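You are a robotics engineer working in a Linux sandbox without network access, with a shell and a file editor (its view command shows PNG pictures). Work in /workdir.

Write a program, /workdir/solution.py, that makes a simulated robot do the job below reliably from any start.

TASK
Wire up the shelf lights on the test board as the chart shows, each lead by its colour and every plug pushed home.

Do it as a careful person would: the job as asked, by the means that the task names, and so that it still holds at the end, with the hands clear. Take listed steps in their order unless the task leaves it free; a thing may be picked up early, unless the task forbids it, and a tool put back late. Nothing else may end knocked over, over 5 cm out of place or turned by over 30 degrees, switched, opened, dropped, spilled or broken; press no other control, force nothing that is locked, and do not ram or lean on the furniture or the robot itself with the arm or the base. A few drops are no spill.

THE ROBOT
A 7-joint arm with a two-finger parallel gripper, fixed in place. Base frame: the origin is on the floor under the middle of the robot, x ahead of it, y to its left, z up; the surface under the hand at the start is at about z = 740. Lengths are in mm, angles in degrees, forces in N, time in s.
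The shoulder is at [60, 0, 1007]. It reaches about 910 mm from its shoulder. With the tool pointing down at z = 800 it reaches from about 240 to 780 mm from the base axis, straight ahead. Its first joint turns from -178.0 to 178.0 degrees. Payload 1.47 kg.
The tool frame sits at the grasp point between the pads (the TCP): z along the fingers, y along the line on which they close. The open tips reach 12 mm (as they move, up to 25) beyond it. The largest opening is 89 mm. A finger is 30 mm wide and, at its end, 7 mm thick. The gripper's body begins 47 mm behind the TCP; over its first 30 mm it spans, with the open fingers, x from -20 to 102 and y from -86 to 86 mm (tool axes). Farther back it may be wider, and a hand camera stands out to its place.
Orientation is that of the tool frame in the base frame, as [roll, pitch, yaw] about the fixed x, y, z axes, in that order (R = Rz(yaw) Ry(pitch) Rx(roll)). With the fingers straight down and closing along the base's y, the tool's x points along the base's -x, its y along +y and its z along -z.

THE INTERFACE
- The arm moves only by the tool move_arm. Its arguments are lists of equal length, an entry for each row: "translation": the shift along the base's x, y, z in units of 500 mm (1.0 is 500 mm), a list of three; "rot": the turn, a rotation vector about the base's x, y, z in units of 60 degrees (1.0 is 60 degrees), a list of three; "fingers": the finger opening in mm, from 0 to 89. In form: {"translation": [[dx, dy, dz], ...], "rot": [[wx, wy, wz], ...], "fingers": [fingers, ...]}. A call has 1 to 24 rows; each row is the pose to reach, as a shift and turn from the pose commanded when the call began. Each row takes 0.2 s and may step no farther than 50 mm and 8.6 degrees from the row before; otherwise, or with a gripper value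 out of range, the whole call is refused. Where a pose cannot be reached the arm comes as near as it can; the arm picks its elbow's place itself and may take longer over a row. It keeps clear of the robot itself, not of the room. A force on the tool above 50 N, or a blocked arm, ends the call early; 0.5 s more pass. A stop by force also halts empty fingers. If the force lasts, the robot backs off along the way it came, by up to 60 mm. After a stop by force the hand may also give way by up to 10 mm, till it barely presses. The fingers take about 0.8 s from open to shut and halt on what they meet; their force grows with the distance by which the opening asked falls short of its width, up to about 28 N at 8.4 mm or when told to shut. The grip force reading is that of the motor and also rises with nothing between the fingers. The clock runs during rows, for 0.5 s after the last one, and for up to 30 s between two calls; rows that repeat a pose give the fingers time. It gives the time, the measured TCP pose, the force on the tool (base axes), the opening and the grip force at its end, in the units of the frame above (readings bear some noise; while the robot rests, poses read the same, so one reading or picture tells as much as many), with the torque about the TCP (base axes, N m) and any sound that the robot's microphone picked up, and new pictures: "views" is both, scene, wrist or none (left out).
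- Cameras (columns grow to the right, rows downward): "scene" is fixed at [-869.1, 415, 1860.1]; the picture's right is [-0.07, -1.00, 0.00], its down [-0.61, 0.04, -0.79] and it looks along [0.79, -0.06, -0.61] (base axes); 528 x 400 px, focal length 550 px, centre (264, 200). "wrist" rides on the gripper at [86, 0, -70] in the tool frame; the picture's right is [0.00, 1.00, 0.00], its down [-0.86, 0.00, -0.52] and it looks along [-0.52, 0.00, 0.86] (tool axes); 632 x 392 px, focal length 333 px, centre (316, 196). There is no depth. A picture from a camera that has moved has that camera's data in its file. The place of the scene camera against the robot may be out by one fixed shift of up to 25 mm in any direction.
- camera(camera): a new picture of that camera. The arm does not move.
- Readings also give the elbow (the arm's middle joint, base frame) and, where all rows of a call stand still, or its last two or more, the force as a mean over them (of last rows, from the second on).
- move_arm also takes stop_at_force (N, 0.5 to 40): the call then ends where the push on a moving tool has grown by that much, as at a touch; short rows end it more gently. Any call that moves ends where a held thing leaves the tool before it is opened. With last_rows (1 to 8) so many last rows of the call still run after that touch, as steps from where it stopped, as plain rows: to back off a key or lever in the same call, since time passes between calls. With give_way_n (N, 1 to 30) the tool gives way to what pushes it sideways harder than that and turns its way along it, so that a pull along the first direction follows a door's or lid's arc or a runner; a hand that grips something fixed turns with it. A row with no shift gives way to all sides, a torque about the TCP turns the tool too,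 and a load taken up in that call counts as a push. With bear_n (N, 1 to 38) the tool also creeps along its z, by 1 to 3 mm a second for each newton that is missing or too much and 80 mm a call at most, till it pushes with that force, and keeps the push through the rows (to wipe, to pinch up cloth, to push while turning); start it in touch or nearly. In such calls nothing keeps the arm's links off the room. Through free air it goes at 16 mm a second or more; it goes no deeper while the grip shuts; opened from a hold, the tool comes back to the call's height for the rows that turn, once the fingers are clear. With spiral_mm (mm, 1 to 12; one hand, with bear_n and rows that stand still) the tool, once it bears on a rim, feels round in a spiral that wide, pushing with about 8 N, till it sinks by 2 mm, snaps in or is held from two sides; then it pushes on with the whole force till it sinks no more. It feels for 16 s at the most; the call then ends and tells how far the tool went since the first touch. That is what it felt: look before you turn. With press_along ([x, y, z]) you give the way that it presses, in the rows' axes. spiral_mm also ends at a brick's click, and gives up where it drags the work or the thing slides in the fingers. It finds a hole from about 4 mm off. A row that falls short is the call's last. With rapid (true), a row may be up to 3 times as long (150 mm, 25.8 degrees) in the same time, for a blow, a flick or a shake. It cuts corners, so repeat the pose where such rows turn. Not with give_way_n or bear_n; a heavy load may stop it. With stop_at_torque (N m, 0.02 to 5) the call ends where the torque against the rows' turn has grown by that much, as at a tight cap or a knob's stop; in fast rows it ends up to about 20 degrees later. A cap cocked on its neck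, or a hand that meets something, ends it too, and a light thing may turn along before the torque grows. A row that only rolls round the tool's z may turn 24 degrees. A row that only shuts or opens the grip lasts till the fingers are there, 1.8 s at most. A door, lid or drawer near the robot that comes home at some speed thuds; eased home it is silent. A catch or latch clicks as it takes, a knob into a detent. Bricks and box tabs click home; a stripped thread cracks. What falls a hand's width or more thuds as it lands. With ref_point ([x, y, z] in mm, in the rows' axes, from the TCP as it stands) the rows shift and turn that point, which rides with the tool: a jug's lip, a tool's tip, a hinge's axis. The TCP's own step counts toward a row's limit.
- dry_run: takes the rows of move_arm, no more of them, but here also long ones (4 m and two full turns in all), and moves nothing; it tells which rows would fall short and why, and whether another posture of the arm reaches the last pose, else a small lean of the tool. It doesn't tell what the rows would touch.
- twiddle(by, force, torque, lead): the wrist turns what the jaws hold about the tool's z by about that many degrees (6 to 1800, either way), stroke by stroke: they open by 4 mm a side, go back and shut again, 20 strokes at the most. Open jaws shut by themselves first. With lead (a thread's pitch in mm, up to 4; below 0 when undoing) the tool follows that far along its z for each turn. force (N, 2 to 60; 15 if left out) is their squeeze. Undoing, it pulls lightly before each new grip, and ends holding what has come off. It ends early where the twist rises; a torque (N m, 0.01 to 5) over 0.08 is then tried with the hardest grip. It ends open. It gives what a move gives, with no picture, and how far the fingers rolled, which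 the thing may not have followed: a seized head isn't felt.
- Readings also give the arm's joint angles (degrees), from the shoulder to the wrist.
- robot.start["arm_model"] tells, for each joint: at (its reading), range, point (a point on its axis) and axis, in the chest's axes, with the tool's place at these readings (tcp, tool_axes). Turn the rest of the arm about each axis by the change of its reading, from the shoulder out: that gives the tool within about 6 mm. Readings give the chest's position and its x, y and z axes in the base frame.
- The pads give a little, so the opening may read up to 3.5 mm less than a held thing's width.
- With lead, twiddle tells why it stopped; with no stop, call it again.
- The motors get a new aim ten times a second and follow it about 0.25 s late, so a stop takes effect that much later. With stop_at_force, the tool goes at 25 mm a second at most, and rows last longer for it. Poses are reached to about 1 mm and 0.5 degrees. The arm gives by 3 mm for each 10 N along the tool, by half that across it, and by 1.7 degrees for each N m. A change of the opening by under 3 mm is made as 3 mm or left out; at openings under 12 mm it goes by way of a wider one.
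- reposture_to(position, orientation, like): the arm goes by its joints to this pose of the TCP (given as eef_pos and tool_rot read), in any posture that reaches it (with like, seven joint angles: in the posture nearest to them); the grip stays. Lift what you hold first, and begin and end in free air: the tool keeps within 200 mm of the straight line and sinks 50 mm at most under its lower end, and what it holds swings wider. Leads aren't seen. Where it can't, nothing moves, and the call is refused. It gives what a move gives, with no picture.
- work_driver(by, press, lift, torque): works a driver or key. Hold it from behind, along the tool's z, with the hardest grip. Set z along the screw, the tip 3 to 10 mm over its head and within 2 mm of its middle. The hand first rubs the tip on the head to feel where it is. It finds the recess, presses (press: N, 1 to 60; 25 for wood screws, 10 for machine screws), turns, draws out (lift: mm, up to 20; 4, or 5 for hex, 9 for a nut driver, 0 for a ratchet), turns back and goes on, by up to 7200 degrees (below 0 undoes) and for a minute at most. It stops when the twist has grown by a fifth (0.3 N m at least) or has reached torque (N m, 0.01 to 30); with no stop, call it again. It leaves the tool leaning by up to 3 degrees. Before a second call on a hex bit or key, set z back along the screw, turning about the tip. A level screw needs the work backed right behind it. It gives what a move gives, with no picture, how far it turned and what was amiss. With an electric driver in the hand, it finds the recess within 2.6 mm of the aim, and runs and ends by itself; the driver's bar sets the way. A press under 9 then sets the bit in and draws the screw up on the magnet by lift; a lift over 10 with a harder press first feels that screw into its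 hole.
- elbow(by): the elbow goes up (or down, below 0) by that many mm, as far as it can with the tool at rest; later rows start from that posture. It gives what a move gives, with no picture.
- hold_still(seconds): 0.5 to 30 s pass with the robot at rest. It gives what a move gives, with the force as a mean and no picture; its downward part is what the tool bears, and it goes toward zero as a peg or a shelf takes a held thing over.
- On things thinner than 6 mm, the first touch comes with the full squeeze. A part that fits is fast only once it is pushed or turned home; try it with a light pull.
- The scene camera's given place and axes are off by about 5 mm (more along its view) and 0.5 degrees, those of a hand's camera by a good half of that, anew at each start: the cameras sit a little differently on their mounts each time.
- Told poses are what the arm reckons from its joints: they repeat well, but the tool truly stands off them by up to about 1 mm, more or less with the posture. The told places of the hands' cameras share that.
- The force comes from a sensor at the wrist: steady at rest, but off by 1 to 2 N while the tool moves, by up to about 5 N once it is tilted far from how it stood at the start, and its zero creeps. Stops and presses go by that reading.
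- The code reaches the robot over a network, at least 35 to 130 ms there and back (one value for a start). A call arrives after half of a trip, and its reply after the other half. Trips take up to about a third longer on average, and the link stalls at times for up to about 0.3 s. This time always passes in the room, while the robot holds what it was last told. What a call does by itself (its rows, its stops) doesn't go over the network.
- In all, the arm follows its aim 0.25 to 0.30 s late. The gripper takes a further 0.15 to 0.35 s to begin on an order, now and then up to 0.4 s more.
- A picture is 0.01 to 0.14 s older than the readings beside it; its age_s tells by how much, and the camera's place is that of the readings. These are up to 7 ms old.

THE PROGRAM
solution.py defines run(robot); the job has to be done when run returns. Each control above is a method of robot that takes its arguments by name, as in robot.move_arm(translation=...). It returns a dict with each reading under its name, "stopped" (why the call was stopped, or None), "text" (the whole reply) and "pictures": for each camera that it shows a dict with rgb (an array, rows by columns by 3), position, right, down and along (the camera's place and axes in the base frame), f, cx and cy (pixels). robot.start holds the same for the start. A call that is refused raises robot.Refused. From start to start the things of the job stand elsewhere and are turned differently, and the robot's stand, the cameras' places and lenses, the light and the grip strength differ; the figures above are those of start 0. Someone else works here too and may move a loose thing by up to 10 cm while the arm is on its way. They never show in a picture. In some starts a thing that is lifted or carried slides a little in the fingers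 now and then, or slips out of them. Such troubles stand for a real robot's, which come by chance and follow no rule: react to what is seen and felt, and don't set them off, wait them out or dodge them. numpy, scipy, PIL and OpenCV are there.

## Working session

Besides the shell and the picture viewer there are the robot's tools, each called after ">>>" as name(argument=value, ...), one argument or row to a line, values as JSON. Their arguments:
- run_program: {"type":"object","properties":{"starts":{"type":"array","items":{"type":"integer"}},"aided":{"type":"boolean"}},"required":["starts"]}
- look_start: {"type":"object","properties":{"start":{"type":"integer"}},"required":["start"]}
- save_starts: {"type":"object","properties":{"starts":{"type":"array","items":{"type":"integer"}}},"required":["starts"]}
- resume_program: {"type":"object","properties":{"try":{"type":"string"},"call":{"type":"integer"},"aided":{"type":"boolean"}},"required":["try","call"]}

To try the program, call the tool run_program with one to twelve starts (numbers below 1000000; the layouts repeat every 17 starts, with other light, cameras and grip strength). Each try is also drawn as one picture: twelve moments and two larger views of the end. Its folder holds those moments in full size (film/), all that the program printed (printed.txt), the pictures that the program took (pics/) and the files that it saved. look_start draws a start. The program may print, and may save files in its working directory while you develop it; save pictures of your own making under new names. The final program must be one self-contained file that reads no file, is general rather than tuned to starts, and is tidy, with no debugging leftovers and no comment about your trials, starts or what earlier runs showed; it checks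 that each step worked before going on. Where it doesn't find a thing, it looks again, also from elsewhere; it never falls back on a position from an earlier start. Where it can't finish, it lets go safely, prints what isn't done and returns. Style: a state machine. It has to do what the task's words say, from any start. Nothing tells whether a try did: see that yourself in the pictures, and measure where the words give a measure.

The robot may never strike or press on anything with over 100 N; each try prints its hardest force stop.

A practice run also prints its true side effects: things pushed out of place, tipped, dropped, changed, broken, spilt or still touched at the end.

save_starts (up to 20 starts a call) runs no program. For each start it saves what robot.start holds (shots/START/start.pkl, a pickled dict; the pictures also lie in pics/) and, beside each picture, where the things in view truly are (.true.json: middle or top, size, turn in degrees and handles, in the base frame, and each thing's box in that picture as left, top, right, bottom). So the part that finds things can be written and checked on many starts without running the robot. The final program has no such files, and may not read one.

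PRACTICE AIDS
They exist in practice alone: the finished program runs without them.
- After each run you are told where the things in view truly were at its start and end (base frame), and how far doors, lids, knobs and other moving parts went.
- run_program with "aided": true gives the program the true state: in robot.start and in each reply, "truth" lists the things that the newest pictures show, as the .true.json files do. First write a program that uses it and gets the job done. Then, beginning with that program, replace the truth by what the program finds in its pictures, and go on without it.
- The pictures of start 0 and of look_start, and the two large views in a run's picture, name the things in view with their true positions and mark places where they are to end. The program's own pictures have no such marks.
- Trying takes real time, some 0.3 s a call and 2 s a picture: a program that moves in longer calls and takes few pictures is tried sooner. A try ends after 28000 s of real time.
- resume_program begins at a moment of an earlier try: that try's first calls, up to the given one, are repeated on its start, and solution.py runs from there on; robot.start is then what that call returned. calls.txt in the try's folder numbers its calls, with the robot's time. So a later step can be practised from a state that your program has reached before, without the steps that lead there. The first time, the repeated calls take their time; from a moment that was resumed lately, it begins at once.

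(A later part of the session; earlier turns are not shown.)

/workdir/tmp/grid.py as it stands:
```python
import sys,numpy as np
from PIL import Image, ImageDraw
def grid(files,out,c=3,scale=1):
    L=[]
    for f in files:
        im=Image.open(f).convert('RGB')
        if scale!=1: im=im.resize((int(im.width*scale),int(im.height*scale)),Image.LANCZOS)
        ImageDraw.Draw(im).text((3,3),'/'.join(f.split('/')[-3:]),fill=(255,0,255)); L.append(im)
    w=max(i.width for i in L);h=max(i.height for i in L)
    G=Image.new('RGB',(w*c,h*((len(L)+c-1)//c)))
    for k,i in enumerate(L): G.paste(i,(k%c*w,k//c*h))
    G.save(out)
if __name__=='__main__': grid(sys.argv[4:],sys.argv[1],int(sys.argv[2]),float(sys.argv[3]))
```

View /workdir/tmp/a.png

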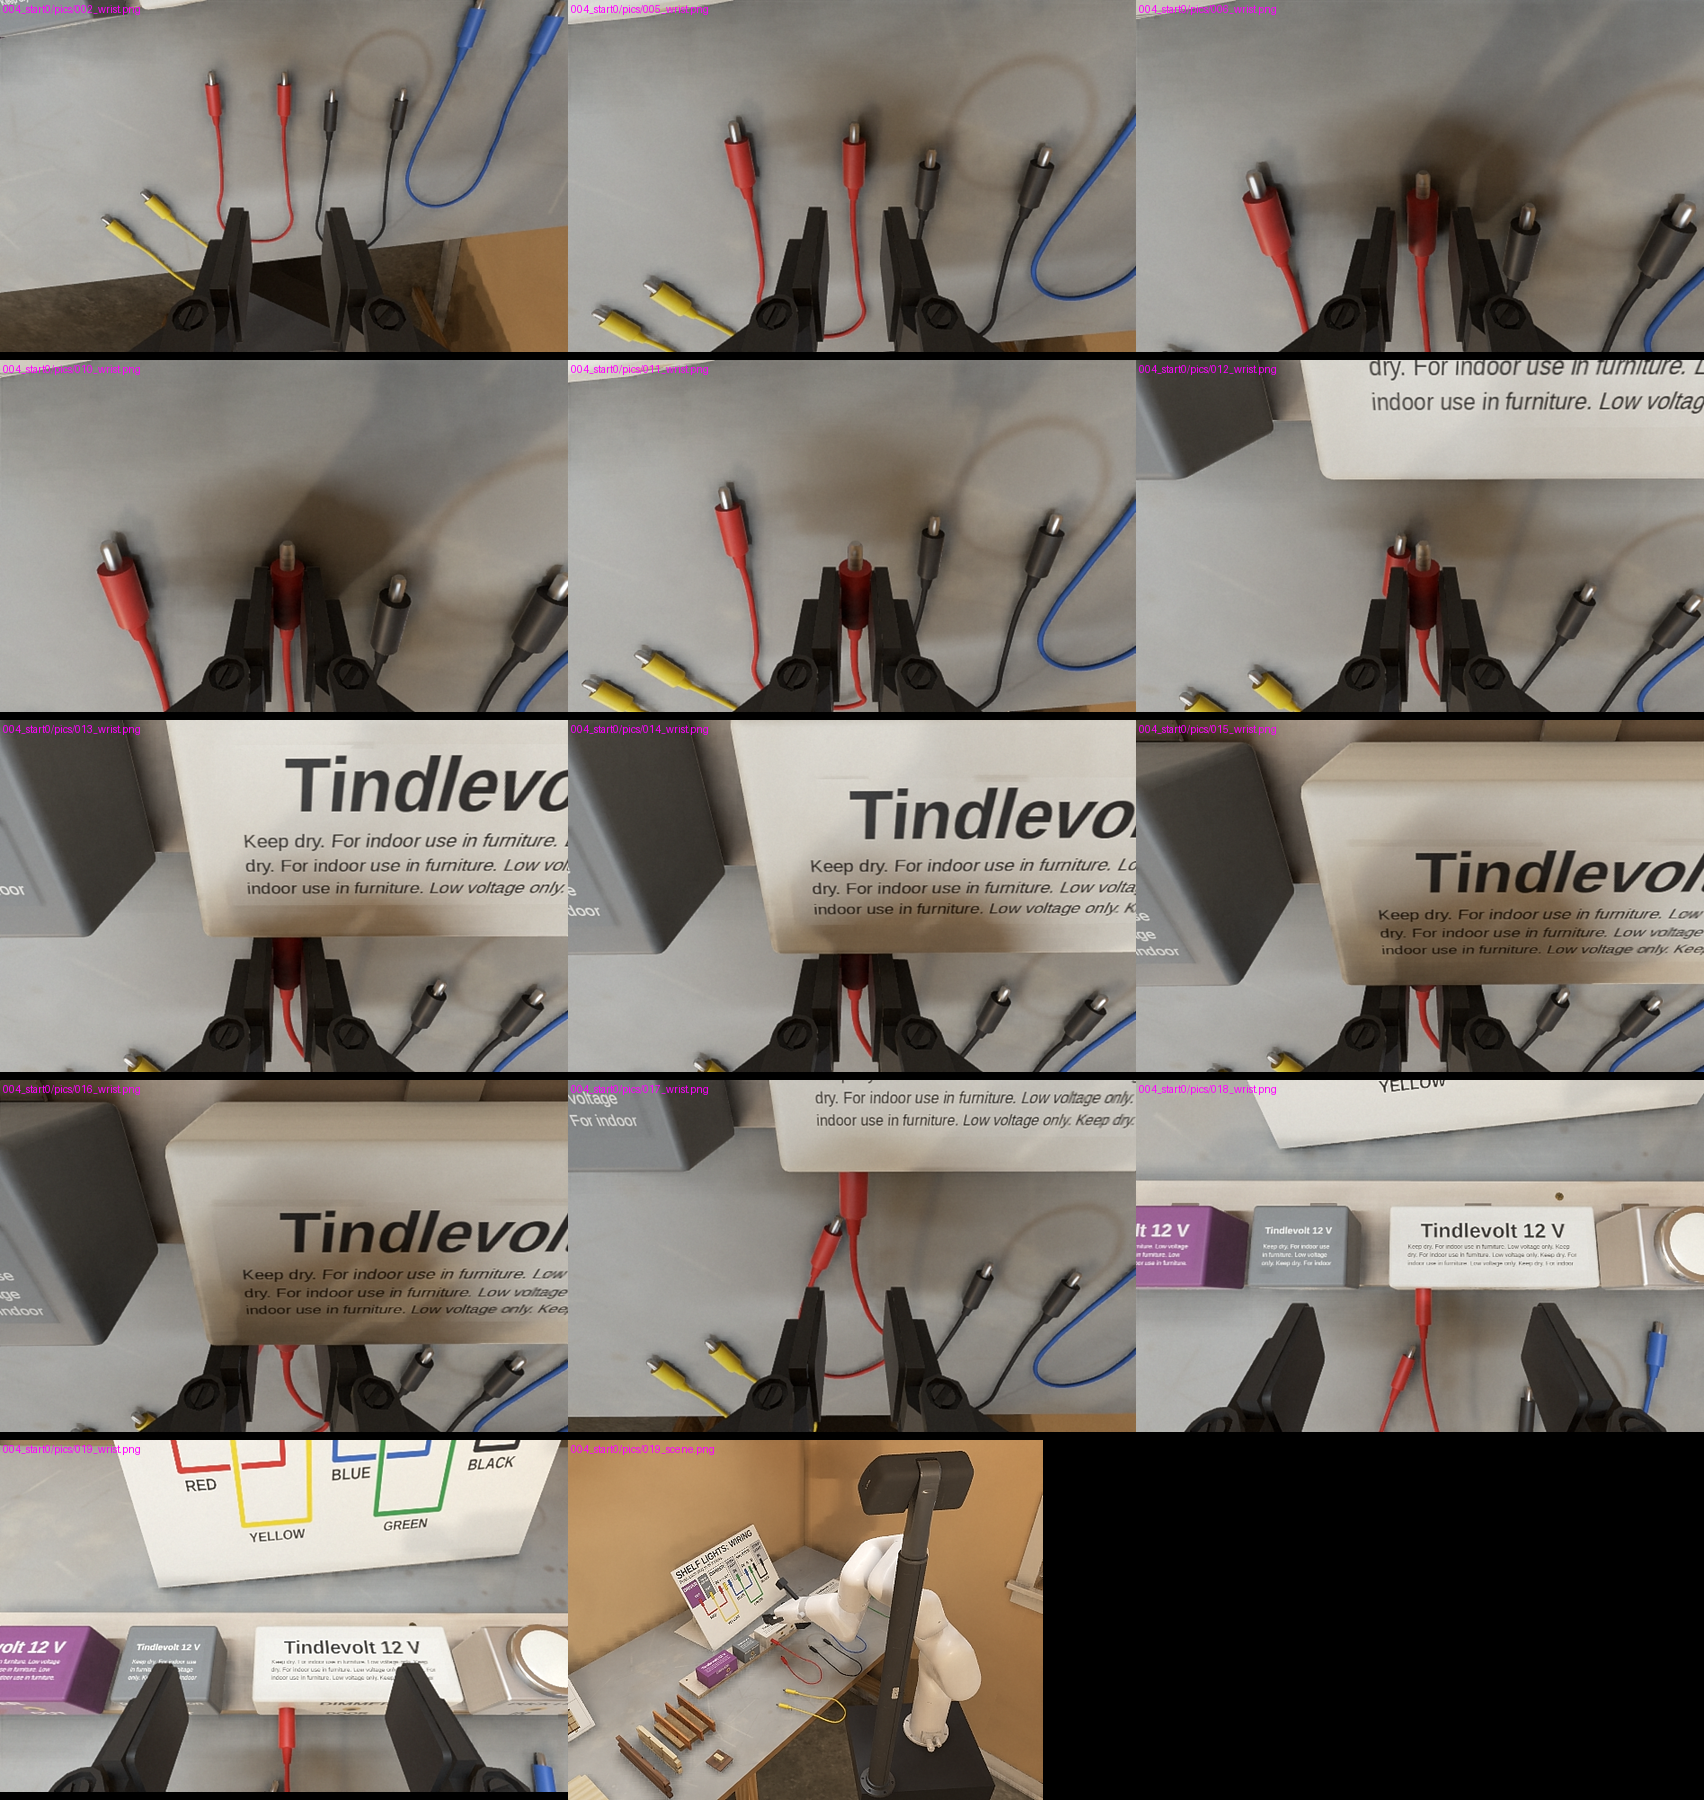

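```bash
cd /workdir
mkdir -p src; cat > src/a_head.py <<'EOF'
"""Wire up the shelf lights on the test board as the chart shows.

The robot finds the row of sockets, reads the chart, and then takes one plug
after the other from the table and pushes it into its socket until it clicks.
Lengths are in mm, angles in degrees, forces in N.
"""
import itertools
from dataclasses import dataclass

import cv2
import numpy as np
from scipy.optimize import least_squares
from scipy.spatial.transform import Rotation

COLOURS = ("red", "yellow", "blue", "green", "black")
SOCKET_COUNT = 2 * len(COLOURS)
UP = np.array([0.0, 0.0, 1.0])

# Sizes of the parts.
TABLE_GUESS = 740.0     # only to aim the first looks
SOCKET_HEIGHT = 44.0    # above the table
PLUG_RADIUS = 6.0
BODY_HALF = 12.0        # the plug's body reaches this far from its middle
PLUG_HALF = 24.0        # the pin ends this far ahead, the strain relief behind
PIN_RADIUS = 2.75
CORD_RADIUS = 2.0

# Sizes of the arm and the hand.
ARM_SPAN = 640.0        # shoulder to wrist, nearly stretched
WRIST_OFFSET = 76.0
TOOL_LENGTH = 247.0     # wrist to TCP
FINGER_REACH = 25.0     # tips of nearly shut fingers beyond the TCP
FINGER_HALF = 15.0
CAMERA_AHEAD = 86.0
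CAMERA_ABOVE = 70.0
WIDE_OPEN = 88.0


# --------------------------------------------------------------------------
# Geometry
# --------------------------------------------------------------------------

def heading(angle):
    """Level unit vector at this angle from the base's x."""
    a = np.radians(angle)
    return np.stack([np.cos(a), np.sin(a), np.zeros_like(a)], axis=-1)


def angle_of(vector):
    return float(np.degrees(np.arctan2(vector[1], vector[0])))


def wrap(angle):
    return (angle + 180.0) % 360.0 - 180.0


def unit(vector):
    return vector / np.linalg.norm(vector, axis=-1, keepdims=True)


def turn_about(axis, angle):
    return Rotation.from_rotvec(np.asarray(axis) * angle, degrees=True).as_matrix()


def rotation_vector(matrix):
    return Rotation.from_matrix(matrix).as_rotvec(degrees=True)


def tool_axes(yaw, pitch=0.0, roll=0.0):
    """Fingers down with the camera's side toward yaw; pitch swings them that
    way, and roll swings them to the left of it."""
    lean = turn_about([1, 0, 0], roll) @ turn_about([0, 1, 0], -pitch)
    return turn_about(UP, yaw) @ lean @ np.diag([1.0, -1.0, -1.0])


def measured_pose(reading):
    axes = Rotation.from_euler("xyz", reading["tool_rot"], degrees=True).as_matrix()
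    return np.array(reading["eef_pos"], float), axes


def ramp(value, low, high):
    return np.clip((value - low) / (high - low), 0.0, 1.0)


EOF
cat > src/b_hand.py <<'EOF'
# --------------------------------------------------------------------------
# The hand and its camera
# --------------------------------------------------------------------------

class View:
    """A picture of the hand camera, with the pose that it was taken from."""

    def __init__(self, reading, mount):
        picture = reading["pictures"]["wrist"]
        self.rgb = np.asarray(picture["rgb"], np.float32)
        self.focal = picture["f"]
        self.centre = np.array([picture["cx"], picture["cy"]]) - 0.5
        self.told_place = np.array(picture["position"], float)
        self.told_axes = Rotation.from_matrix(np.column_stack(
            [picture["right"], picture["down"], picture["along"]])).as_matrix()
        self.tcp, self.tool = measured_pose(reading)
        self.opening = reading["width"]
        self.set_mount(mount)

    def set_mount(self, mount):
        """Correct the camera's told pose by a shift and a turn in its own axes."""
        self.place = self.told_place + self.told_axes @ mount[:3]
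        self.axes = self.told_axes @ turn_about(mount[3:], 1.0)

    def project(self, points):
        local = (np.asarray(points) - self.place) @ self.axes
        return local[..., :2] / np.maximum(local[..., 2:], 1e-3) * self.focal + self.centre

    def rays(self, pixels):
        flat = (np.asarray(pixels, float) - self.centre) / self.focal
        return unit(np.concatenate([flat, np.ones_like(flat[..., :1])], axis=-1)) @ self.axes.T

    def on_level(self, pixels, height):
        rays = self.rays(pixels)
        return self.place + rays * (height - self.place[2]) / np.minimum(rays[..., 2:], -1e-3)

    def sample(self, image, points):
        """The image's values where these points show; zero outside the picture."""
        pixels = self.project(points).astype(np.float32)
        shape = pixels.shape[:-1]
        pixels = pixels.reshape(-1, shape[-1], 2)
        values = cv2.remap(image, pixels[..., 0], pixels[..., 1], cv2.INTER_LINEAR)
        return values.reshape(shape + image.shape[2:])


class Hand:
    """Moves the tool and keeps track of the commanded pose."""

    def __init__(self, robot):
        self.robot = robot
        self.reading = robot.start
        self.opening = WIDE_OPEN
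        self.mount = np.zeros(6)
        self.sounds = []
        self.shoulder = (np.array(robot.start["chest position"])
                         + np.array(robot.start["arm_model"]["point"][0]))
        self.adopt_measured_pose()

    def adopt_measured_pose(self):
        self.place, self.axes = measured_pose(self.reading)

    @property
    def width(self):
        return self.reading["width"]

    @property
    def force(self):
        return np.array(self.reading.get("mean force", self.reading["ft_force"]), float)

    def bearing(self, point):
        return angle_of(point - self.shoulder)

    def excess_reach(self, place, axes):
        """By how much this pose lies beyond the arm's reach."""
        arm = place - TOOL_LENGTH * axes[:, 2] - self.shoulder
        arm = arm - WRIST_OFFSET * unit(arm - (arm @ axes[:, 2]) * axes[:, 2])
        return np.linalg.norm(arm) - ARM_SPAN

    def within_reach(self, place, axes):
        """The place, drawn toward the shoulder as far as needed."""
        inward = -heading(self.bearing(place))
        while self.excess_reach(place, axes) > -15.0:
            place = place + 5.0 * inward
        return place

    def _swing(self, place, axes):
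        """The turn about the vertical to these axes that the last joint allows."""
        joint = self.reading["joint angles"][6]
        now = angle_of(self.axes[:, 1])
        swing = wrap(angle_of(axes[:, 1]) - now)
        travel = wrap(self.bearing(place) - self.bearing(self.place))
        return swing + 360.0 * round((joint + travel - swing) / 360.0)

    def move(self, place=None, axes=None, opening=None, step=45.0, settle=0, look=False,
             **options):
        """Go straight to a pose. Returns False if the move ended early."""
        place = self.place if place is None else np.array(place, float)
        axes = self.axes if axes is None else axes
        self.opening = self.opening if opening is None else opening
        origin, first = self.place, self.axes
        swing = self._swing(place, axes)
        lean = rotation_vector(turn_about(UP, -swing) @ axes @ first.T)
        count = int(np.ceil(max(np.linalg.norm(place - origin) / step,
                                np.hypot(abs(swing) + abs(lean[2]), np.linalg.norm(lean)) / 8.0,
                                1.0)))
        shares = list(np.arange(1, count + 1) / count) + [1.0] * settle
        path = [(origin + s * (place - origin),
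                 turn_about(UP, s * swing) @ turn_about(lean, s) @ first) for s in shares]
        for begin in range(0, len(path), 20):
            rows = path[begin:begin + 20]
            if look and begin + 20 >= len(path):
                options["views"] = "wrist"
            self._note(self.robot.move_arm(
                translation=[((p - self.place) / 500.0).tolist() for p, _ in rows],
                rot=[(rotation_vector(a @ self.axes.T) / 60.0).tolist() for _, a in rows],
                fingers=[float(self.opening)] * len(rows), **options))
            self.place, self.axes = rows[-1]
            reached, turned = measured_pose(self.reading)
            astray = (np.linalg.norm(reached - self.place) > 3.0
                      or np.linalg.norm(rotation_vector(turned @ self.axes.T)) > 2.5)
            if self.reading["stopped"] or astray or "bear_n" in options:
                self.adopt_measured_pose()
                return False
        return True

    def _note(self, reading):
        self.reading = reading
        self.sounds += [line for line in reading["text"].splitlines() if line.startswith("heard")]

    def view(self):
        """The picture from where the hand stands."""
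        if "wrist" not in self.reading.get("pictures", {}):
            self.reading = dict(self.reading, pictures=self.robot.camera(camera="wrist")["pictures"])
        return View(self.reading, self.mount)

    def look_from(self, place, axes, opening=WIDE_OPEN):
        self.move(self.within_reach(place, axes), axes, opening, settle=1, look=True)
        return self.view()


EOF
cat > src/c_board.py <<'EOF'
# --------------------------------------------------------------------------
# Finding the sockets
# --------------------------------------------------------------------------

@dataclass
class Board:
    """The row of sockets. Its yaw is the way in which plugs go in."""
    yaw: float
    distance: float         # of the modules' faces from the base's origin
    height: float           # of the sockets
    offsets: np.ndarray     # of the sockets to the left, from left to right

    @property
    def inward(self):
        return heading(self.yaw)

    @property
    def left(self):
        return heading(self.yaw + 90.0)

    @property
    def table(self):
        return self.height - SOCKET_HEIGHT

    @property
    def middle(self):
        return (self.offsets[0] + self.offsets[-1]) / 2.0

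    def point(self, offset, gap, height):
        """The point at this offset along the board, so far in front of it."""
        offset, gap = np.asarray(offset)[..., None], np.asarray(gap)[..., None]
        return offset * self.left + (self.distance - gap) * self.inward + height * UP

    def socket(self, index):
        return self.point(self.offsets[index], 0.0, self.height)

    def gap(self, points):
        return self.distance - points @ self.inward


def brassiness(rgb):
    red, green, blue = np.moveaxis(rgb, -1, 0)
    too_green = np.maximum(0.0, green - 0.9 * red)
    return (np.minimum(red, 1.35 * green) - blue - 2.0 * too_green) / (red + green + blue + 20.0)


def dark_spots(view):
    """Pixels that are darker than their surroundings, at several scales."""
    shade = np.log(view.rgb[..., 0] + 12.0)
    spots = np.zeros(shade.shape, bool)
    for scale in (1.0, 2.0, 3.5):
        dip = cv2.GaussianBlur(shade, None, 2 * scale) - cv2.GaussianBlur(shade, None, scale)
        size = 2 * int(scale + 1) + 1
        spots |= (dip >= cv2.dilate(dip, np.ones((size, size), np.uint8))) & (dip > 0.07)
    return np.argwhere(spots)[:, ::-1].astype(float)


def centre_of_hole(view, point, yaw):
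    """The pixel in the middle of the dark hole near this point of a face."""
    across, upward = np.meshgrid(*[np.arange(-5.0, 5.1, 0.25)] * 2)
    radius = np.hypot(across, upward)
    patch = across[..., None] * heading(yaw + 90.0) + upward[..., None] * UP
    for _ in range(6):
        red = view.sample(view.rgb, point + patch)[..., 0]
        hole, ring = red[radius < 1.5].mean(), np.median(red[abs(radius - 5.0) < 0.4])
        weight = ramp((ring - red) / max(ring - hole, 1.0), 0.25, 0.75) * ramp(radius, 5.0, 4.0)
        point = point + np.tensordot(weight, patch, 2) / (weight.sum() + 1e-6)
    return view.project(point)


def find_rings(view, height, yaws):
    """Pixels of brass rings round a dark hole, on upright faces at one of these yaws."""
    points = view.on_level(dark_spots(view), height)
    points = points[np.linalg.norm(points - view.place, axis=1) < 600.0]
    if not len(points):
        return []
    around = np.radians(np.arange(0.0, 360.0, 22.5))
    scores = []
    for yaw in yaws:
        circle = np.outer(np.cos(around), heading(yaw + 90.0)) + np.outer(np.sin(around), UP)
        hole, ring, face = (view.sample(view.rgb, points[:, None] + radius * circle)
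                            for radius in (1.2, 5.2, 9.5))
        brass = np.sort(brassiness(ring), axis=1)[:, 3]
        edge = np.sort(brassiness(ring) - brassiness(face), axis=1)[:, 4]
        dark = 1.0 - hole[..., 0].mean(axis=1) / (np.sort(ring[..., 0], axis=1)[:, 2] + 1.0)
        facing = unit(points - view.place) @ heading(yaw) > 0.12
        scores.append(facing * np.min([brass / 0.12, edge / 0.06, dark / 0.3], axis=0))
    scores = np.array(scores)
    chosen = []
    for index in np.argsort(-scores.max(axis=0)):
        if scores[:, index].max() < 1.0:
            break
        if all(np.linalg.norm(points[index] - points[other]) > 10.0 for other in chosen):
            chosen.append(index)
    return [centre_of_hole(view, points[i], yaws[scores[:, i].argmax()]) for i in chosen]


def group_offsets(offsets):
    """Indices of offsets that lie close together, from left to right."""
    order = np.argsort(-offsets)
    return np.split(order, np.flatnonzero(np.diff(offsets[order]) < -18.0) + 1)


def rough_board(sightings, height):
    """The straight row that holds the most rings, and its sightings by socket."""
    points = np.array([view.on_level(pixel, height) for view, pixel in sightings])
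    best = np.zeros(len(points), bool)
    for first, second in itertools.combinations(points, 2):
        if np.linalg.norm(first - second) > 40.0:
            near = abs((points - first) @ np.cross(unit(second - first), UP)) < 7.0
            best = near if near.sum() > best.sum() else best
    if best.sum() < 3:
        return None, []
    points, sightings = points[best], list(itertools.compress(sightings, best))
    middle = points.mean(axis=0)
    inward = np.cross(np.linalg.svd(points - middle)[2][0], UP)
    yaw = angle_of(inward * np.sign(inward @ middle))
    offsets = points @ heading(yaw + 90.0)
    groups = group_offsets(offsets)
    board = Board(yaw, middle @ heading(yaw), height,
                  np.array([np.median(offsets[group]) for group in groups]))
    return board, [[sightings[i] for i in group] for group in groups]


def adjust_board(board, sightings):
    """Fit the row of sockets and the camera's mount to all sightings at once.
    Returns the board, the mount and the typical error in pixels."""
    views = {view for group in sightings for view, _ in group}

    def errors(values):
        for view in views:
            view.set_mount(values[:6])
        trial = Board(*values[6:9], values[9:])
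        seen = [view.project(trial.socket(index)) - pixel
                for index, group in enumerate(sightings) for view, pixel in group]
        return np.concatenate(seen + [values[:3] / 4.0, values[3:6] / 0.6])

    fit = least_squares(errors, np.r_[np.zeros(6), board.yaw, board.distance, board.height,
                                      board.offsets], loss="soft_l1", f_scale=0.7)
    return Board(*fit.x[6:9], fit.x[9:]), fit.x[:6], np.median(abs(errors(fit.x)))


EOF
cat > src/dev.py <<'EOF'


# ---- development shim (not in the final program) ----
import pickle as _pickle, time as _time, traceback as _tb
_STD=('clock','eef_pos','tool_rot','ft_force','wrist_torque','width','grip_force','joint','elbow','chest')
class _Spy:
    def __init__(s,robot):
        s._r=robot; s.start=robot.start; s.Refused=robot.Refused; s.n=0
        s.f=open('log.pkl','wb'); s.t=open('trace.txt','w'); _pickle.dump((0,'start',{},robot.start),s.f)
    def __getattr__(s,name):
        fn=getattr(s._r,name)
        def call(**k):
            r=fn(**k); s.n+=1
            opt={a:b for a,b in k.items() if a not in('translation','rot','fingers')}
            _pickle.dump((s.n,name,opt,r),s.f); s.f.flush()
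            ex=[l[:110] for l in r.get('text','').split('\n') if not l.startswith(_STD)]
            print(s.n,name,r.get('clock'),r.get('eef_pos'),r.get('tool_rot'),'F',r.get('ft_force'),'w',r.get('width'),'J',[int(j) for j in r.get('joint angles',[])],opt,ex,file=s.t,flush=True)
            return r
        return call
_run=run
def run(robot):
    global _spy
    _spy=_Spy(robot)
    _run(_spy)
def trace(*a):
    print('   #',*a,file=_spy.t,flush=True)
EOF
cat > src/x_collect.py <<'EOF'
def look_at_sockets(hand, board, offset, side):
    target = board.point(offset, 0.0, board.height)
    bearing = hand.bearing(target)
    gaze = bearing + side * 50.0
    gaze = board.yaw + np.clip(wrap(gaze - board.yaw), -62.0, 62.0)
    place = target - (125.0 - CAMERA_AHEAD) * heading(gaze) + (175.0 - CAMERA_ABOVE) * UP
    return hand.look_from(place, tool_axes(gaze + 180.0))

def run(robot):
    hand = Hand(robot)
    height = TABLE_GUESS + SOCKET_HEIGHT
    side = np.sign(hand.reading["joint angles"][6])
    b0 = hand.bearing(hand.place)
    sight = []
    view = hand.view()
    for turn in (0, 30, -30, 60, -60):
        b = b0 + turn
        place = hand.shoulder + 430 * heading(b); place[2] = 1030
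        view = hand.look_from(place, tool_axes(b + side * 30 + 180))
        sight += [(view, p) for p in find_rings(view, height, b + np.arange(-60, 61, 30))]
        board, groups = rough_board(sight, height)
        if len(groups) >= 4:
            break
    print('rough', board)
    sight = []
    todo = [board.middle]
    done = []
    allsight = [s for g in groups for s in g]
    while True:
        if not done: q = board.middle
        elif board.offsets[0] > max(done) + 30: q = min(board.offsets[0], max(done) + 230)
        elif board.offsets[-1] < min(done) - 30: q = max(board.offsets[-1], min(done) - 230)
        else: break
        done.append(q)
        view = look_at_sockets(hand, board, q, side)
        new = [(view, p) for p in find_rings(view, height, [board.yaw])]
        sight += new; allsight += new
        board, groups = rough_board(allsight, height)
    qs = np.linspace(board.offsets[0] - 60, board.offsets[-1] + 60, 4)
    for k, q in enumerate(qs[::-1] if done[-1] < board.middle else qs):
        view = look_at_sockets(hand, board, q, -side)
        sight += [(view, p) for p in find_rings(view, height, [board.yaw])]
    board, groups = rough_board(sight, height)
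    board, hand.mount, err = adjust_board(board, groups)
    print(np.round([board.yaw, board.distance, board.height], 2), np.round(board.offsets, 1), [len(g) for g in groups], np.round(hand.mount, 2), round(err, 2))
    _pickle.dump((board.__dict__, hand.mount), open('board.pkl', 'wb'))
    trace('chart')
    side = -side
    target = board.point(board.middle, -200, board.table + 150)
    hand.move(hand.place + 100 * UP)
    for back in (300,):
        gaze = hand.bearing(target) + side * 15
        place = target - back * heading(gaze); place[2] = board.table + 290
        hand.look_from(place, tool_axes(gaze + 180, -28))
    trace('overview')
    for q in (260, 0, -260):
        hand.look_from(board.point(board.middle + q, 90, board.table + 200), tool_axes(board.yaw))
    trace('close')
    plugs = {}
    for t in robot.start['truth']:
        if t['name'].endswith('plug'): plugs.setdefault(t['name'], t)
    for name in ('green plug', 'black plug', 'yellow plug'):
        if name not in plugs: continue
        t = plugs[name]; yaw = board.yaw + wrap(2 * (t['yaw'] + 90 - board.yaw)) / 2
        hand.look_from(np.array(t['centre']) + 85 * UP - 20 * heading(yaw), tool_axes(yaw), 60)
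EOF
cat src/a_head.py src/b_hand.py src/c_board.py src/x_collect.py src/dev.py > solution.py; python3 -c "import solution"
```

```text
(no output)
```

>>> run_program(
  starts=[4,7,3],
  aided=true,
)

```text
start 4: the program ran to its end; ended at 42 s after 19 calls; force stops 0; side effects: none; picture: runs/005_start4/film.png
truly, at the start (base frame, mm): red lead middle [349.0, -51.0, 742.0]; red plug middle [462.0, -35.0, 746.0], turned -98.0 degrees; red plug middle [453.0, -98.0, 746.0], turned -98.0 degrees; yellow lead middle [265.0, 31.0, 739.0]; yellow plug middle [369.0, 79.0, 746.0], turned -82.0 degrees; yellow plug middle [378.0, 17.0, 746.0], turned -82.0 degrees; blue lead middle [334.0, -391.0, 742.0]; blue plug middle [447.0, -373.0, 746.0], turned -97.0 degrees; blue plug middle [439.0, -436.0, 746.0], turned -97.0 degrees; green lead middle [393.0, -574.0, 742.0]; green plug middle [481.0, -502.0, 746.0], turned -67.0 degrees; green plug middle [506.0, -560.0, 746.0], turned -67.0 degrees; black lead middle [365.0, -255.0, 742.0]; black plug middle [465.0, -201.0, 746.0], turned -78.0 degrees; black plug middle [478.0, -263.0, 746.0], turned -78.0 degrees
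truly, at the end (base frame, mm): red lead middle [349.0, -51.0, 742.0]; red plug middle [462.0, -35.0, 746.0], turned -98.0 degrees; yellow lead middle [265.0, 31.0, 739.0]; yellow plug middle [369.0, 79.0, 746.0], turned -82.0 degrees; yellow plug middle [378.0, 17.0, 746.0], turned -82.0 degrees; blue lead middle [334.0, -391.0, 742.0]; blue plug middle [447.0, -373.0, 746.0], turned -97.0 degrees; blue plug middle [439.0, -436.0, 746.0], turned -97.0 degrees; green lead middle [393.0, -574.0, 742.0]; green plug middle [481.0, -502.0, 746.0], turned -67.0 degrees; green plug middle [506.0, -560.0, 746.0], turned -67.0 degrees; black lead middle [365.0, -255.0, 742.0]; black plug middle [465.0, -201.0, 746.0], turned -78.0 degrees; black plug middle [478.0, -263.0, 746.0], turned -78.0 degrees; short divider middle [515.0, 263.0, 767.0], turned 0.0 degrees; slotted block middle [515.0, 305.0, 749.0], turned -90.0 degrees
rough Board(yaw=0.25528950576256537, distance=np.float64(558.4828046769807), height=784.0, offsets=array([-157.67478615, -207.20363858, -390.75880638, -440.28579095,
       -490.08390416, -574.51828069]))
[-3.0000e-02  5.6511e+02  7.8194e+02] [ -15.2 -105.3 -155.3 -205.3 -298.4 -390.3 -440.2 -490.2 -575.2] [3, 5, 4, 4, 3, 4, 1, 3, 1] [-0.39  1.68  1.14  0.04  0.02  0.19] 0.15

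start 7: the program ran to its end; ended at 43 s after 19 calls; force stops 0; side effects: none; picture: runs/005_start7/film.png
truly, at the start (base frame, mm): red lead middle [382.0, -117.0, 742.0]; red plug middle [470.0, -45.0, 746.0], turned -67.0 degrees; red plug middle [495.0, -103.0, 746.0], turned -67.0 degrees; yellow lead middle [379.0, 104.0, 742.0]; yellow plug middle [493.0, 106.0, 746.0], turned -105.0 degrees; yellow plug middle [476.0, 44.0, 746.0], turned -105.0 degrees; blue lead middle [296.0, -441.0, 742.0]; blue plug middle [388.0, -374.0, 746.0], turned -70.0 degrees; blue plug middle [410.0, -433.0, 746.0], turned -70.0 degrees; green lead middle [396.0, -596.0, 742.0]; green plug middle [501.0, -550.0, 746.0], turned -82.0 degrees; green plug middle [509.0, -613.0, 746.0], turned -82.0 degrees; black lead middle [355.0, -223.0, 742.0]; black plug middle [465.0, -194.0, 746.0], turned -91.0 degrees; black plug middle [463.0, -258.0, 746.0], turned -91.0 degrees; wiring chart middle [815.0, -281.0, 873.0], turned -100.0 degrees
truly, at the end (base frame, mm): red lead middle [382.0, -117.0, 742.0]; red plug middle [470.0, -45.0, 746.0], turned -67.0 degrees; red plug middle [495.0, -103.0, 746.0], turned -67.0 degrees; yellow lead middle [379.0, 104.0, 742.0]; yellow plug middle [493.0, 106.0, 746.0], turned -105.0 degrees; yellow plug middle [476.0, 44.0, 746.0], turned -105.0 degrees; blue lead middle [296.0, -441.0, 742.0]; blue plug middle [388.0, -374.0, 746.0], turned -70.0 degrees; blue plug middle [410.0, -433.0, 746.0], turned -70.0 degrees; green lead middle [396.0, -596.0, 742.0]; green plug middle [501.0, -550.0, 746.0], turned -82.0 degrees; green plug middle [509.0, -613.0, 746.0], turned -82.0 degrees; black lead middle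 [355.0, -223.0, 742.0]; black plug middle [465.0, -194.0, 746.0], turned -91.0 degrees; black plug middle [463.0, -258.0, 746.0], turned -91.0 degrees; short divider middle [515.0, 213.0, 767.0], turned 0.0 degrees
rough Board(yaw=-0.024971951830429946, distance=np.float64(564.1467229964385), height=784.0, offsets=array([  42.20308793,  -64.30313834, -155.59582172, -206.33577718,
       -256.91327166, -351.05052937, -444.04412012]))
[3.0000e-02 5.6471e+02 7.8884e+02] [  39.6  -65.5 -155.4 -205.6 -255.6 -348.5 -440.5 -490.4 -540.3 -625.3] [2, 2, 2, 1, 3, 5, 3, 4, 4, 2] [ 1.63  3.16  1.3  -0.1  -0.13 -0.04] 0.13

start 3: the program ran to its end; ended at 42 s after 19 calls; force stops 0; side effects: none; picture: runs/005_start3/film.png
truly, at the start (base frame, mm): red lead middle [330.0, 253.0, 744.0]; red plug middle [329.0, 367.0, 746.0], turned -15.0 degrees; red plug middle [391.0, 350.0, 747.0], turned -15.0 degrees; yellow lead middle [185.0, 441.0, 742.0]; yellow plug middle [285.0, 496.0, 746.0], turned -78.0 degrees; yellow plug middle [299.0, 433.0, 746.0], turned -78.0 degrees; blue lead middle [495.0, 21.0, 742.0]; blue plug middle [519.0, 132.0, 746.0], turned -28.0 degrees; blue plug middle [575.0, 102.0, 746.0], turned -28.0 degrees; green lead middle [602.0, -70.0, 742.0]; green plug middle [621.0, 42.0, 746.0], turned -26.0 degrees; green plug middle [679.0, 14.0, 746.0], turned -26.0 degrees; black lead middle [337.0, 252.0, 744.0]; black plug middle [434.0, 312.0, 746.0], turned -76.0 degrees; black plug middle [451.0, 252.0, 746.0], turned -75.0 degrees
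truly, at the end (base frame, mm): red lead middle [330.0, 253.0, 744.0]; red plug middle [329.0, 367.0, 746.0], turned -15.0 degrees; red plug middle [391.0, 350.0, 747.0], turned -15.0 degrees; yellow lead middle [185.0, 441.0, 742.0]; yellow plug middle [285.0, 496.0, 746.0], turned -78.0 degrees; yellow plug middle [299.0, 433.0, 746.0], turned -78.0 degrees; blue lead middle [495.0, 21.0, 742.0]; blue plug middle [519.0, 132.0, 746.0], turned -28.0 degrees; blue plug middle [575.0, 102.0, 746.0], turned -28.0 degrees; green lead middle [602.0, -70.0, 742.0]; green plug middle [621.0, 42.0, 746.0], turned -26.0 degrees; green plug middle [679.0, 14.0, 746.0], turned -26.0 degrees; black lead middle [337.0, 252.0, 744.0]; black plug middle [434.0, 312.0, 746.0], turned -76.0 degrees; black plug middle [451.0, 252.0, 746.0], turned -75.0 degrees; short divider middle [178.0, 621.0, 767.0], turned 45.0 degrees
rough Board(yaw=44.44200346169243, distance=np.float64(621.5096155217436), height=784.0, offsets=array([-150.27261703, -244.13999798, -387.04801358, -437.1317621 ,
       -522.24347274]))
[ 44.9  615.53 786.54] [ -54.7 -104.6 -154.6 -247.6 -339.5 -389.3 -439.3 -524.5] [3, 4, 4, 4, 4, 1, 3, 1] [ 0.9  -2.01 -1.1  -0.13  0.13 -0.15] 0.19
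```

```bash
cd /workdir; cut -c1-150 runs/005_start4/trace.txt | awk '{print}' | sed 's/F \[[^]]*\]//' | cut -c1-130; python3 tmp/grid.py tmp/a.png 4 0.7 $(ls runs/005_start4/pics/*wrist.png | tail -n +2)
```

```text
1 move_arm 1.6 [279.8, -369.3, 1029.9] [180.0, -0.1, 150.7]  w 88.7 J [-59, -9, 0, 116, 0, 72, 150] {'views': 'wrist'} []
2 move_arm 4.0 [521.8, -373.0, 888.9] [179.8, 0.0, -166.0]  w 88.7 J [-48, 28, 11, 92, -6, 60, 130] {'views': 'wrist'} []
3 move_arm 6.0 [526.8, -175.9, 888.7] [-179.9, 0.2, -147.3]  w 88.7 J [-38, 11, 18, 117, -4, 51, 129] {'views': 'wrist'} []
4 move_arm 7.0 [530.1, -131.1, 889.3] [-179.9, 0.2, -142.1]  w 88.7 J [-35, 9, 20, 120, -3, 51, 129] {'views': 'wrist'} []
5 move_arm 8.2 [534.4, -47.8, 888.9] [179.9, -0.2, -132.1]  w 88.7 J [-29, 7, 24, 122, -4, 51, 129] {'views': 'wrist'} []
6 move_arm 11.4 [489.6, -534.2, 889.1] [179.8, 0.0, -178.8]  w 88.7 J [-53, 50, 3, 55, -2, 74, 128] {'views': 'wrist'} []
7 move_arm 16.1 [517.8, -505.3, 888.1] [-180.0, 0.1, -22.6]  w 88.7 J [-63, 52, 30, 56, -24, 76, -15] {} []
8 move_arm 20.5 [542.1, -478.5, 888.7] [180.0, 0.1, 117.8]  w 88.7 J [-69, 58, 51, 57, -42, 80, -145] {'views': 'wrist'} []
9 move_arm 22.3 [542.2, -333.5, 889.1] [-179.9, 0.1, 117.7]  w 88.7 J [-79, 41, 59, 92, -38, 68, -129] {'views': 'wrist'} []
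10 move_arm 23.9 [542.4, -189.0, 888.8] [-179.9, 0.1, 117.7]  w 88.7 J [-81, 31, 68, 111, -34, 60, -115] {'views': 'wrist'} []
11 move_arm 25.6 [541.3, -44.2, 889.0] [180.0, 0.1, 120.8]  w 88.7 J [-74, 26, 75, 119, -30, 57, -103] {'views': 'wrist'} []
   # chart
12 move_arm 26.9 [540.5, -44.8, 989.6] [179.9, 0.1, 121.3]  w 88.7 J [-85, 20, 89, 110, -21, 70, -110] {} []
13 move_arm 28.7 [527.3, -112.5, 1027.8] [180.0, 28.0, 142.1]  w 88.7 J [-120, 33, 122, 129, -55, 58, -114] {'views': 'wrist'} []
   # overview
14 move_arm 33.3 [474.3, -35.0, 938.1] [-179.9, 0.0, -0.1]  w 88.7 J [-126, 14, 125, 130, -14, 58, 6] {'views': 'wrist'} []
15 move_arm 35.3 [474.4, -295.9, 937.2] [-179.8, 0.0, 0.0]  w 88.7 J [-154, -21, 111, 110, 22, 63, -51] {'views': 'wrist'} []
16 move_arm 36.8 [468.3, -428.7, 937.7] [-180.0, 0.3, 0.0]  w 88.7 J [-175, -60, 93, 84, 60, 89, -78] {'views': 'wrist'} ['out of 
   # close
17 move_arm 38.2 [468.4, -429.6, 936.9] [179.9, 0.2, 0.4]  w 60.0 J [-175, -62, 91, 83, 62, 91, -79] {'views': 'wrist'} ['out of r
18 move_arm 40.2 [445.3, -204.8, 831.3] [-179.8, -0.3, 11.8]  w 60.0 J [-128, -67, 86, 128, 71, 78, -87] {'views': 'wrist'} []
19 move_arm 42.4 [348.9, 76.7, 830.7] [-179.9, -0.2, 7.7]  w 60.0 J [-62, -81, 75, 154, 73, 88, -46] {'views': 'wrist'} []
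```

View /workdir/tmp/a.png

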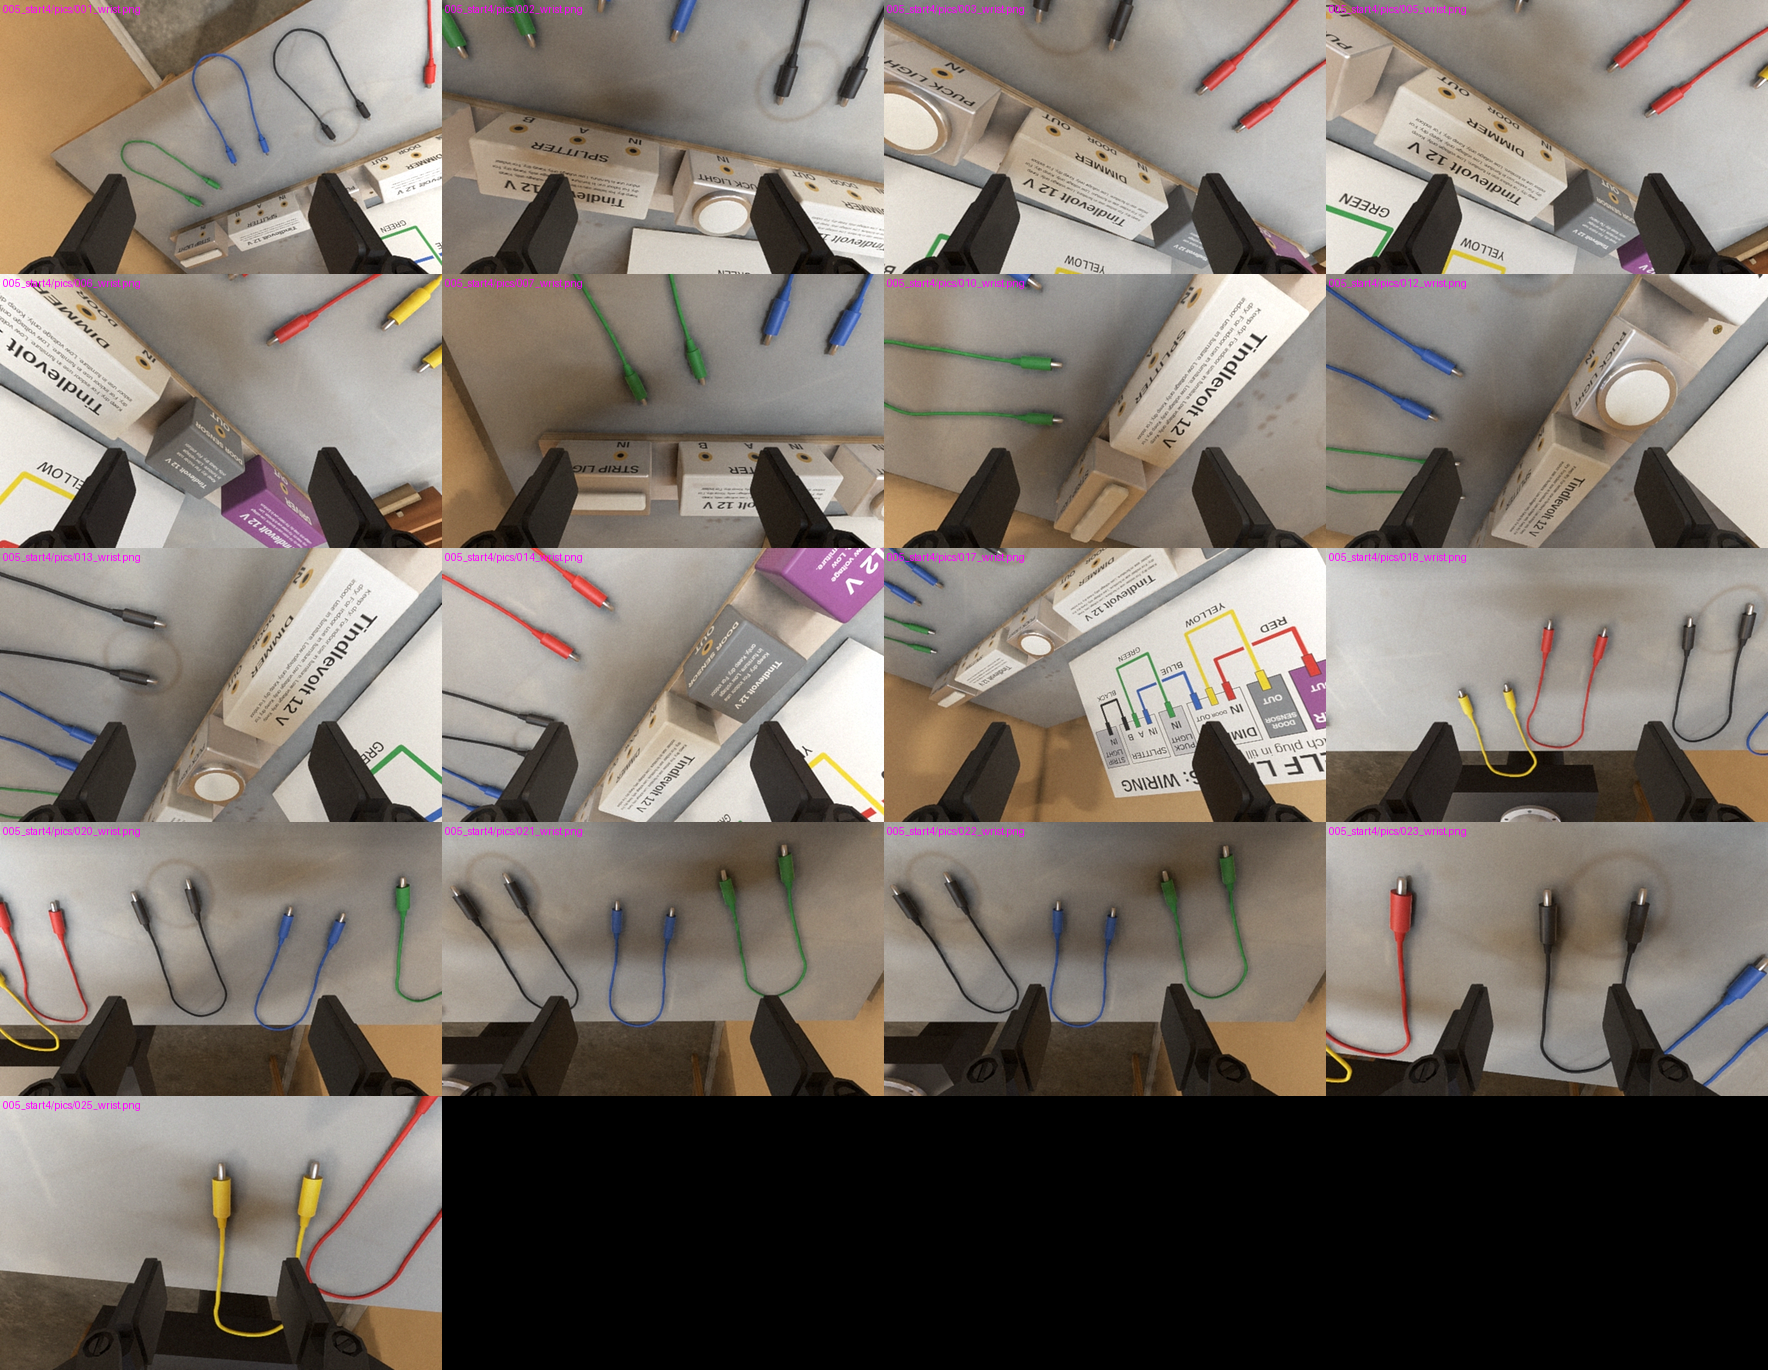

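```bash
cd /workdir
python3 - <<'EOF'
import re
p='/workdir/src/b_hand.py'; s=open(p).read()
s=s.replace('''    def _note(self, reading):''','''    def _easy_posture(self, place, axes):
        """Joint angles for about this pose, with the elbow up and the forearm not rolled."""
        wrist = self._wrist(place, axes)
        span = min(np.linalg.norm(wrist), ARM_SPAN)
        at_shoulder, at_wrist = (np.degrees(np.arccos((near ** 2 + span ** 2 - far ** 2) / (2 * near * span)))
                                 for near, far in itertools.permutations((UPPER_ARM, FOREARM)))
        bearing = self.bearing(place)
        raised = np.degrees(np.arccos(wrist[2] / np.linalg.norm(wrist))) - at_shoulder - SHOULDER_ZERO
        bent = at_shoulder + at_wrist + ELBOW_ZERO
        lean = np.degrees(np.arcsin(axes[:, 2] @ heading(bearing)))
        return [bearing, raised, 0.0, bent, 0.0, 180.0 - raised - bent - lean,
                wrap(bearing - angle_of(axes[:, 1]) - 90.0)]

    def travel(self, place, axes):
        """Take the empty hand to a pose high in free air, in an easy posture."""
        like = self._easy_posture(place, axes)
        swing = self._swing(place, axes)
        if abs(swing) < 60.0:
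            self.move(place, axes, WIDE_OPEN, settle=1)
            if np.abs(np.subtract(like, self.reading["joint angles"])).max() < 20.0:
                return
        try:
            self._note(self.robot.reposture_to(
                position=place.tolist(), like=[float(joint) for joint in like],
                orientation=Rotation.from_matrix(axes).as_euler("xyz", degrees=True).tolist()))
            self.adopt_measured_pose()
        except self.robot.Refused:
            self.move(place, axes, WIDE_OPEN, settle=1)

    def _note(self, reading):''')
s=s.replace('''    def excess_reach(self, place, axes):
        """By how much this pose lies beyond the arm's reach."""
        arm = place - TOOL_LENGTH * axes[:, 2] - self.shoulder
        arm = arm - WRIST_OFFSET * unit(arm - (arm @ axes[:, 2]) * axes[:, 2])
        return np.linalg.norm(arm) - ARM_SPAN
''','''    def _wrist(self, place, axes):
        """Where the wrist is at this pose, seen from the shoulder."""
        arm = place - TOOL_LENGTH * axes[:, 2] - self.shoulder
        return arm - WRIST_OFFSET * unit(arm - (arm @ axes[:, 2]) * axes[:, 2])

    def excess_reach(self, place, axes):
        """By how much this pose lies beyond the arm's reach."""
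        return np.linalg.norm(self._wrist(place, axes)) - ARM_SPAN
''')
s=s.replace('''    def look_from(self, place, axes, opening=WIDE_OPEN):
        self.move(self.within_reach(place, axes), axes, opening, settle=1, look=True)
        return self.view()
''','''    def look_from(self, place, axes):
        self.travel(self.within_reach(place, axes), axes)
        return self.view()
''')
s=s.replace('''        if "wrist" not in self.reading.get("pictures", {}):''','''        if "wrist" not in (self.reading.get("pictures") or {}):''')
open(p,'w').write(s)
p='/workdir/src/a_head.py'; s=open(p).read()
s=s.replace('''ARM_SPAN = 640.0        # shoulder to wrist, nearly stretched
''','''UPPER_ARM = 297.7
FOREARM = 351.1
ARM_SPAN = 640.0        # shoulder to wrist, nearly stretched
SHOULDER_ZERO = 10.2    # the upper arm's lean when joint 2 reads zero
ELBOW_ZERO = 22.9       # what joint 4 reads when the arm is straight
''')
open(p,'w').write(s)
EOF
cat > src/x_collect.py <<'EOF'
def outward_gaze(hand, place, wanted, side=None):
    bearing = hand.bearing(place)
    off = wrap(wanted - bearing)
    side = side or (1.0 if off >= 0 else -1.0)
    return bearing + side * max(side * off, 25.0)

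def look_at_sockets(hand, board, offset, skew=None):
    camera = board.point(offset, 135.0, board.height + 170.0)
    if skew is None:
        gaze = outward_gaze(hand, camera + CAMERA_AHEAD * board.inward, board.yaw)
    else:
        gaze = hand.bearing(camera) + skew
    return hand.look_from(camera + CAMERA_AHEAD * heading(gaze) - CAMERA_ABOVE * UP, tool_axes(gaze + 180.0))

def run(robot):
    hand = Hand(robot)
    height = TABLE_GUESS + SOCKET_HEIGHT
    side = np.sign(hand.reading["joint angles"][6])
    b0 = hand.bearing(hand.place)
    sight = []
    for turn in (0, 30, -30, 60, -60):
        b = b0 + turn
        place = hand.shoulder + 400 * heading(b); place[2] = 1030
        view = hand.look_from(place, tool_axes(b + side * 30 + 180))
        sight += [(view, p) for p in find_rings(view, height, b + np.arange(-60, 61, 30))]
        board, groups = rough_board(sight, height)
        if len(groups) >= 4:
            break
    allsight = [s for g in groups for s in g]
    sight = []
    stations = []
    while True:
        wanted = list(board.offsets) + list((board.offsets[1:] + board.offsets[:-1]) / 2)
        if len(board.offsets) < SOCKET_COUNT:
            wanted += [board.offsets[0] + 70, board.offsets[-1] - 70]
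        wanted = [q for q in wanted if all(abs(q - s) > 105 for s in stations)]
        if not wanted: break
        q = min(wanted, key=lambda q: abs(q - hand.place @ board.left))
        stations.append(q)
        view = look_at_sockets(hand, board, q)
        new = [(view, p) for p in find_rings(view, height, [board.yaw])]
        sight += new; allsight += new
        board, groups = rough_board(allsight, height)
    side = np.sign(hand.reading["joint angles"][6])
    ahead = np.clip(hand.shoulder @ board.left, board.offsets[-1] + 150, board.offsets[0] - 150)
    for s in (side, -side):
        view = look_at_sockets(hand, board, ahead - s * 70, s * 65)
        sight += [(view, p) for p in find_rings(view, height, [board.yaw])]
    board, groups = rough_board(sight, height)
    board, hand.mount, err = adjust_board(board, groups)
    print(np.round([board.yaw, board.distance, board.height], 2), np.round(board.offsets, 1), [len(g) for g in groups], np.round(hand.mount, 2), round(err, 2))
    _pickle.dump((board.__dict__, hand.mount), open('board.pkl', 'wb'))
    trace('chart')
    place = board.point(board.middle, 70, board.table + 350)
    hand.look_from(place, tool_axes(outward_gaze(hand, place, board.yaw) + 180, -30))
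    trace('overview')
    for q in (260, 0, -260):
        hand.look_from(board.point(board.middle + q, 90, board.table + 200), tool_axes(board.yaw))
    trace('close')
    plugs = {}
    for t in robot.start['truth']:
        if t['name'].endswith('plug'): plugs.setdefault(t['name'], t)
    for name in ('green plug', 'black plug', 'yellow plug'):
        if name not in plugs: continue
        t = plugs[name]; yaw = board.yaw + wrap(2 * (t['yaw'] + 90 - board.yaw)) / 2
        hand.move(hand.within_reach(np.array(t['centre']) + 85 * UP - 20 * heading(yaw), tool_axes(yaw)), tool_axes(yaw), 60, settle=1, look=True)
EOF
cat src/a_head.py src/b_hand.py src/c_board.py src/x_collect.py src/dev.py > solution.py; python3 -c "
import solution as S,pickle,numpy as np
class R: start=pickle.load(open('shots/4/start.pkl','rb'))
h=S.Hand(R); print(np.round(h._easy_posture(h.place,h.axes),1),R.start['joint angles'])"
```

```text
[-59.1  -6.1   0.  109.2   0.   76.9 120.9] [-58.3, -6.1, -0.8, 109.3, -0.1, 76.8, 121.0]
```

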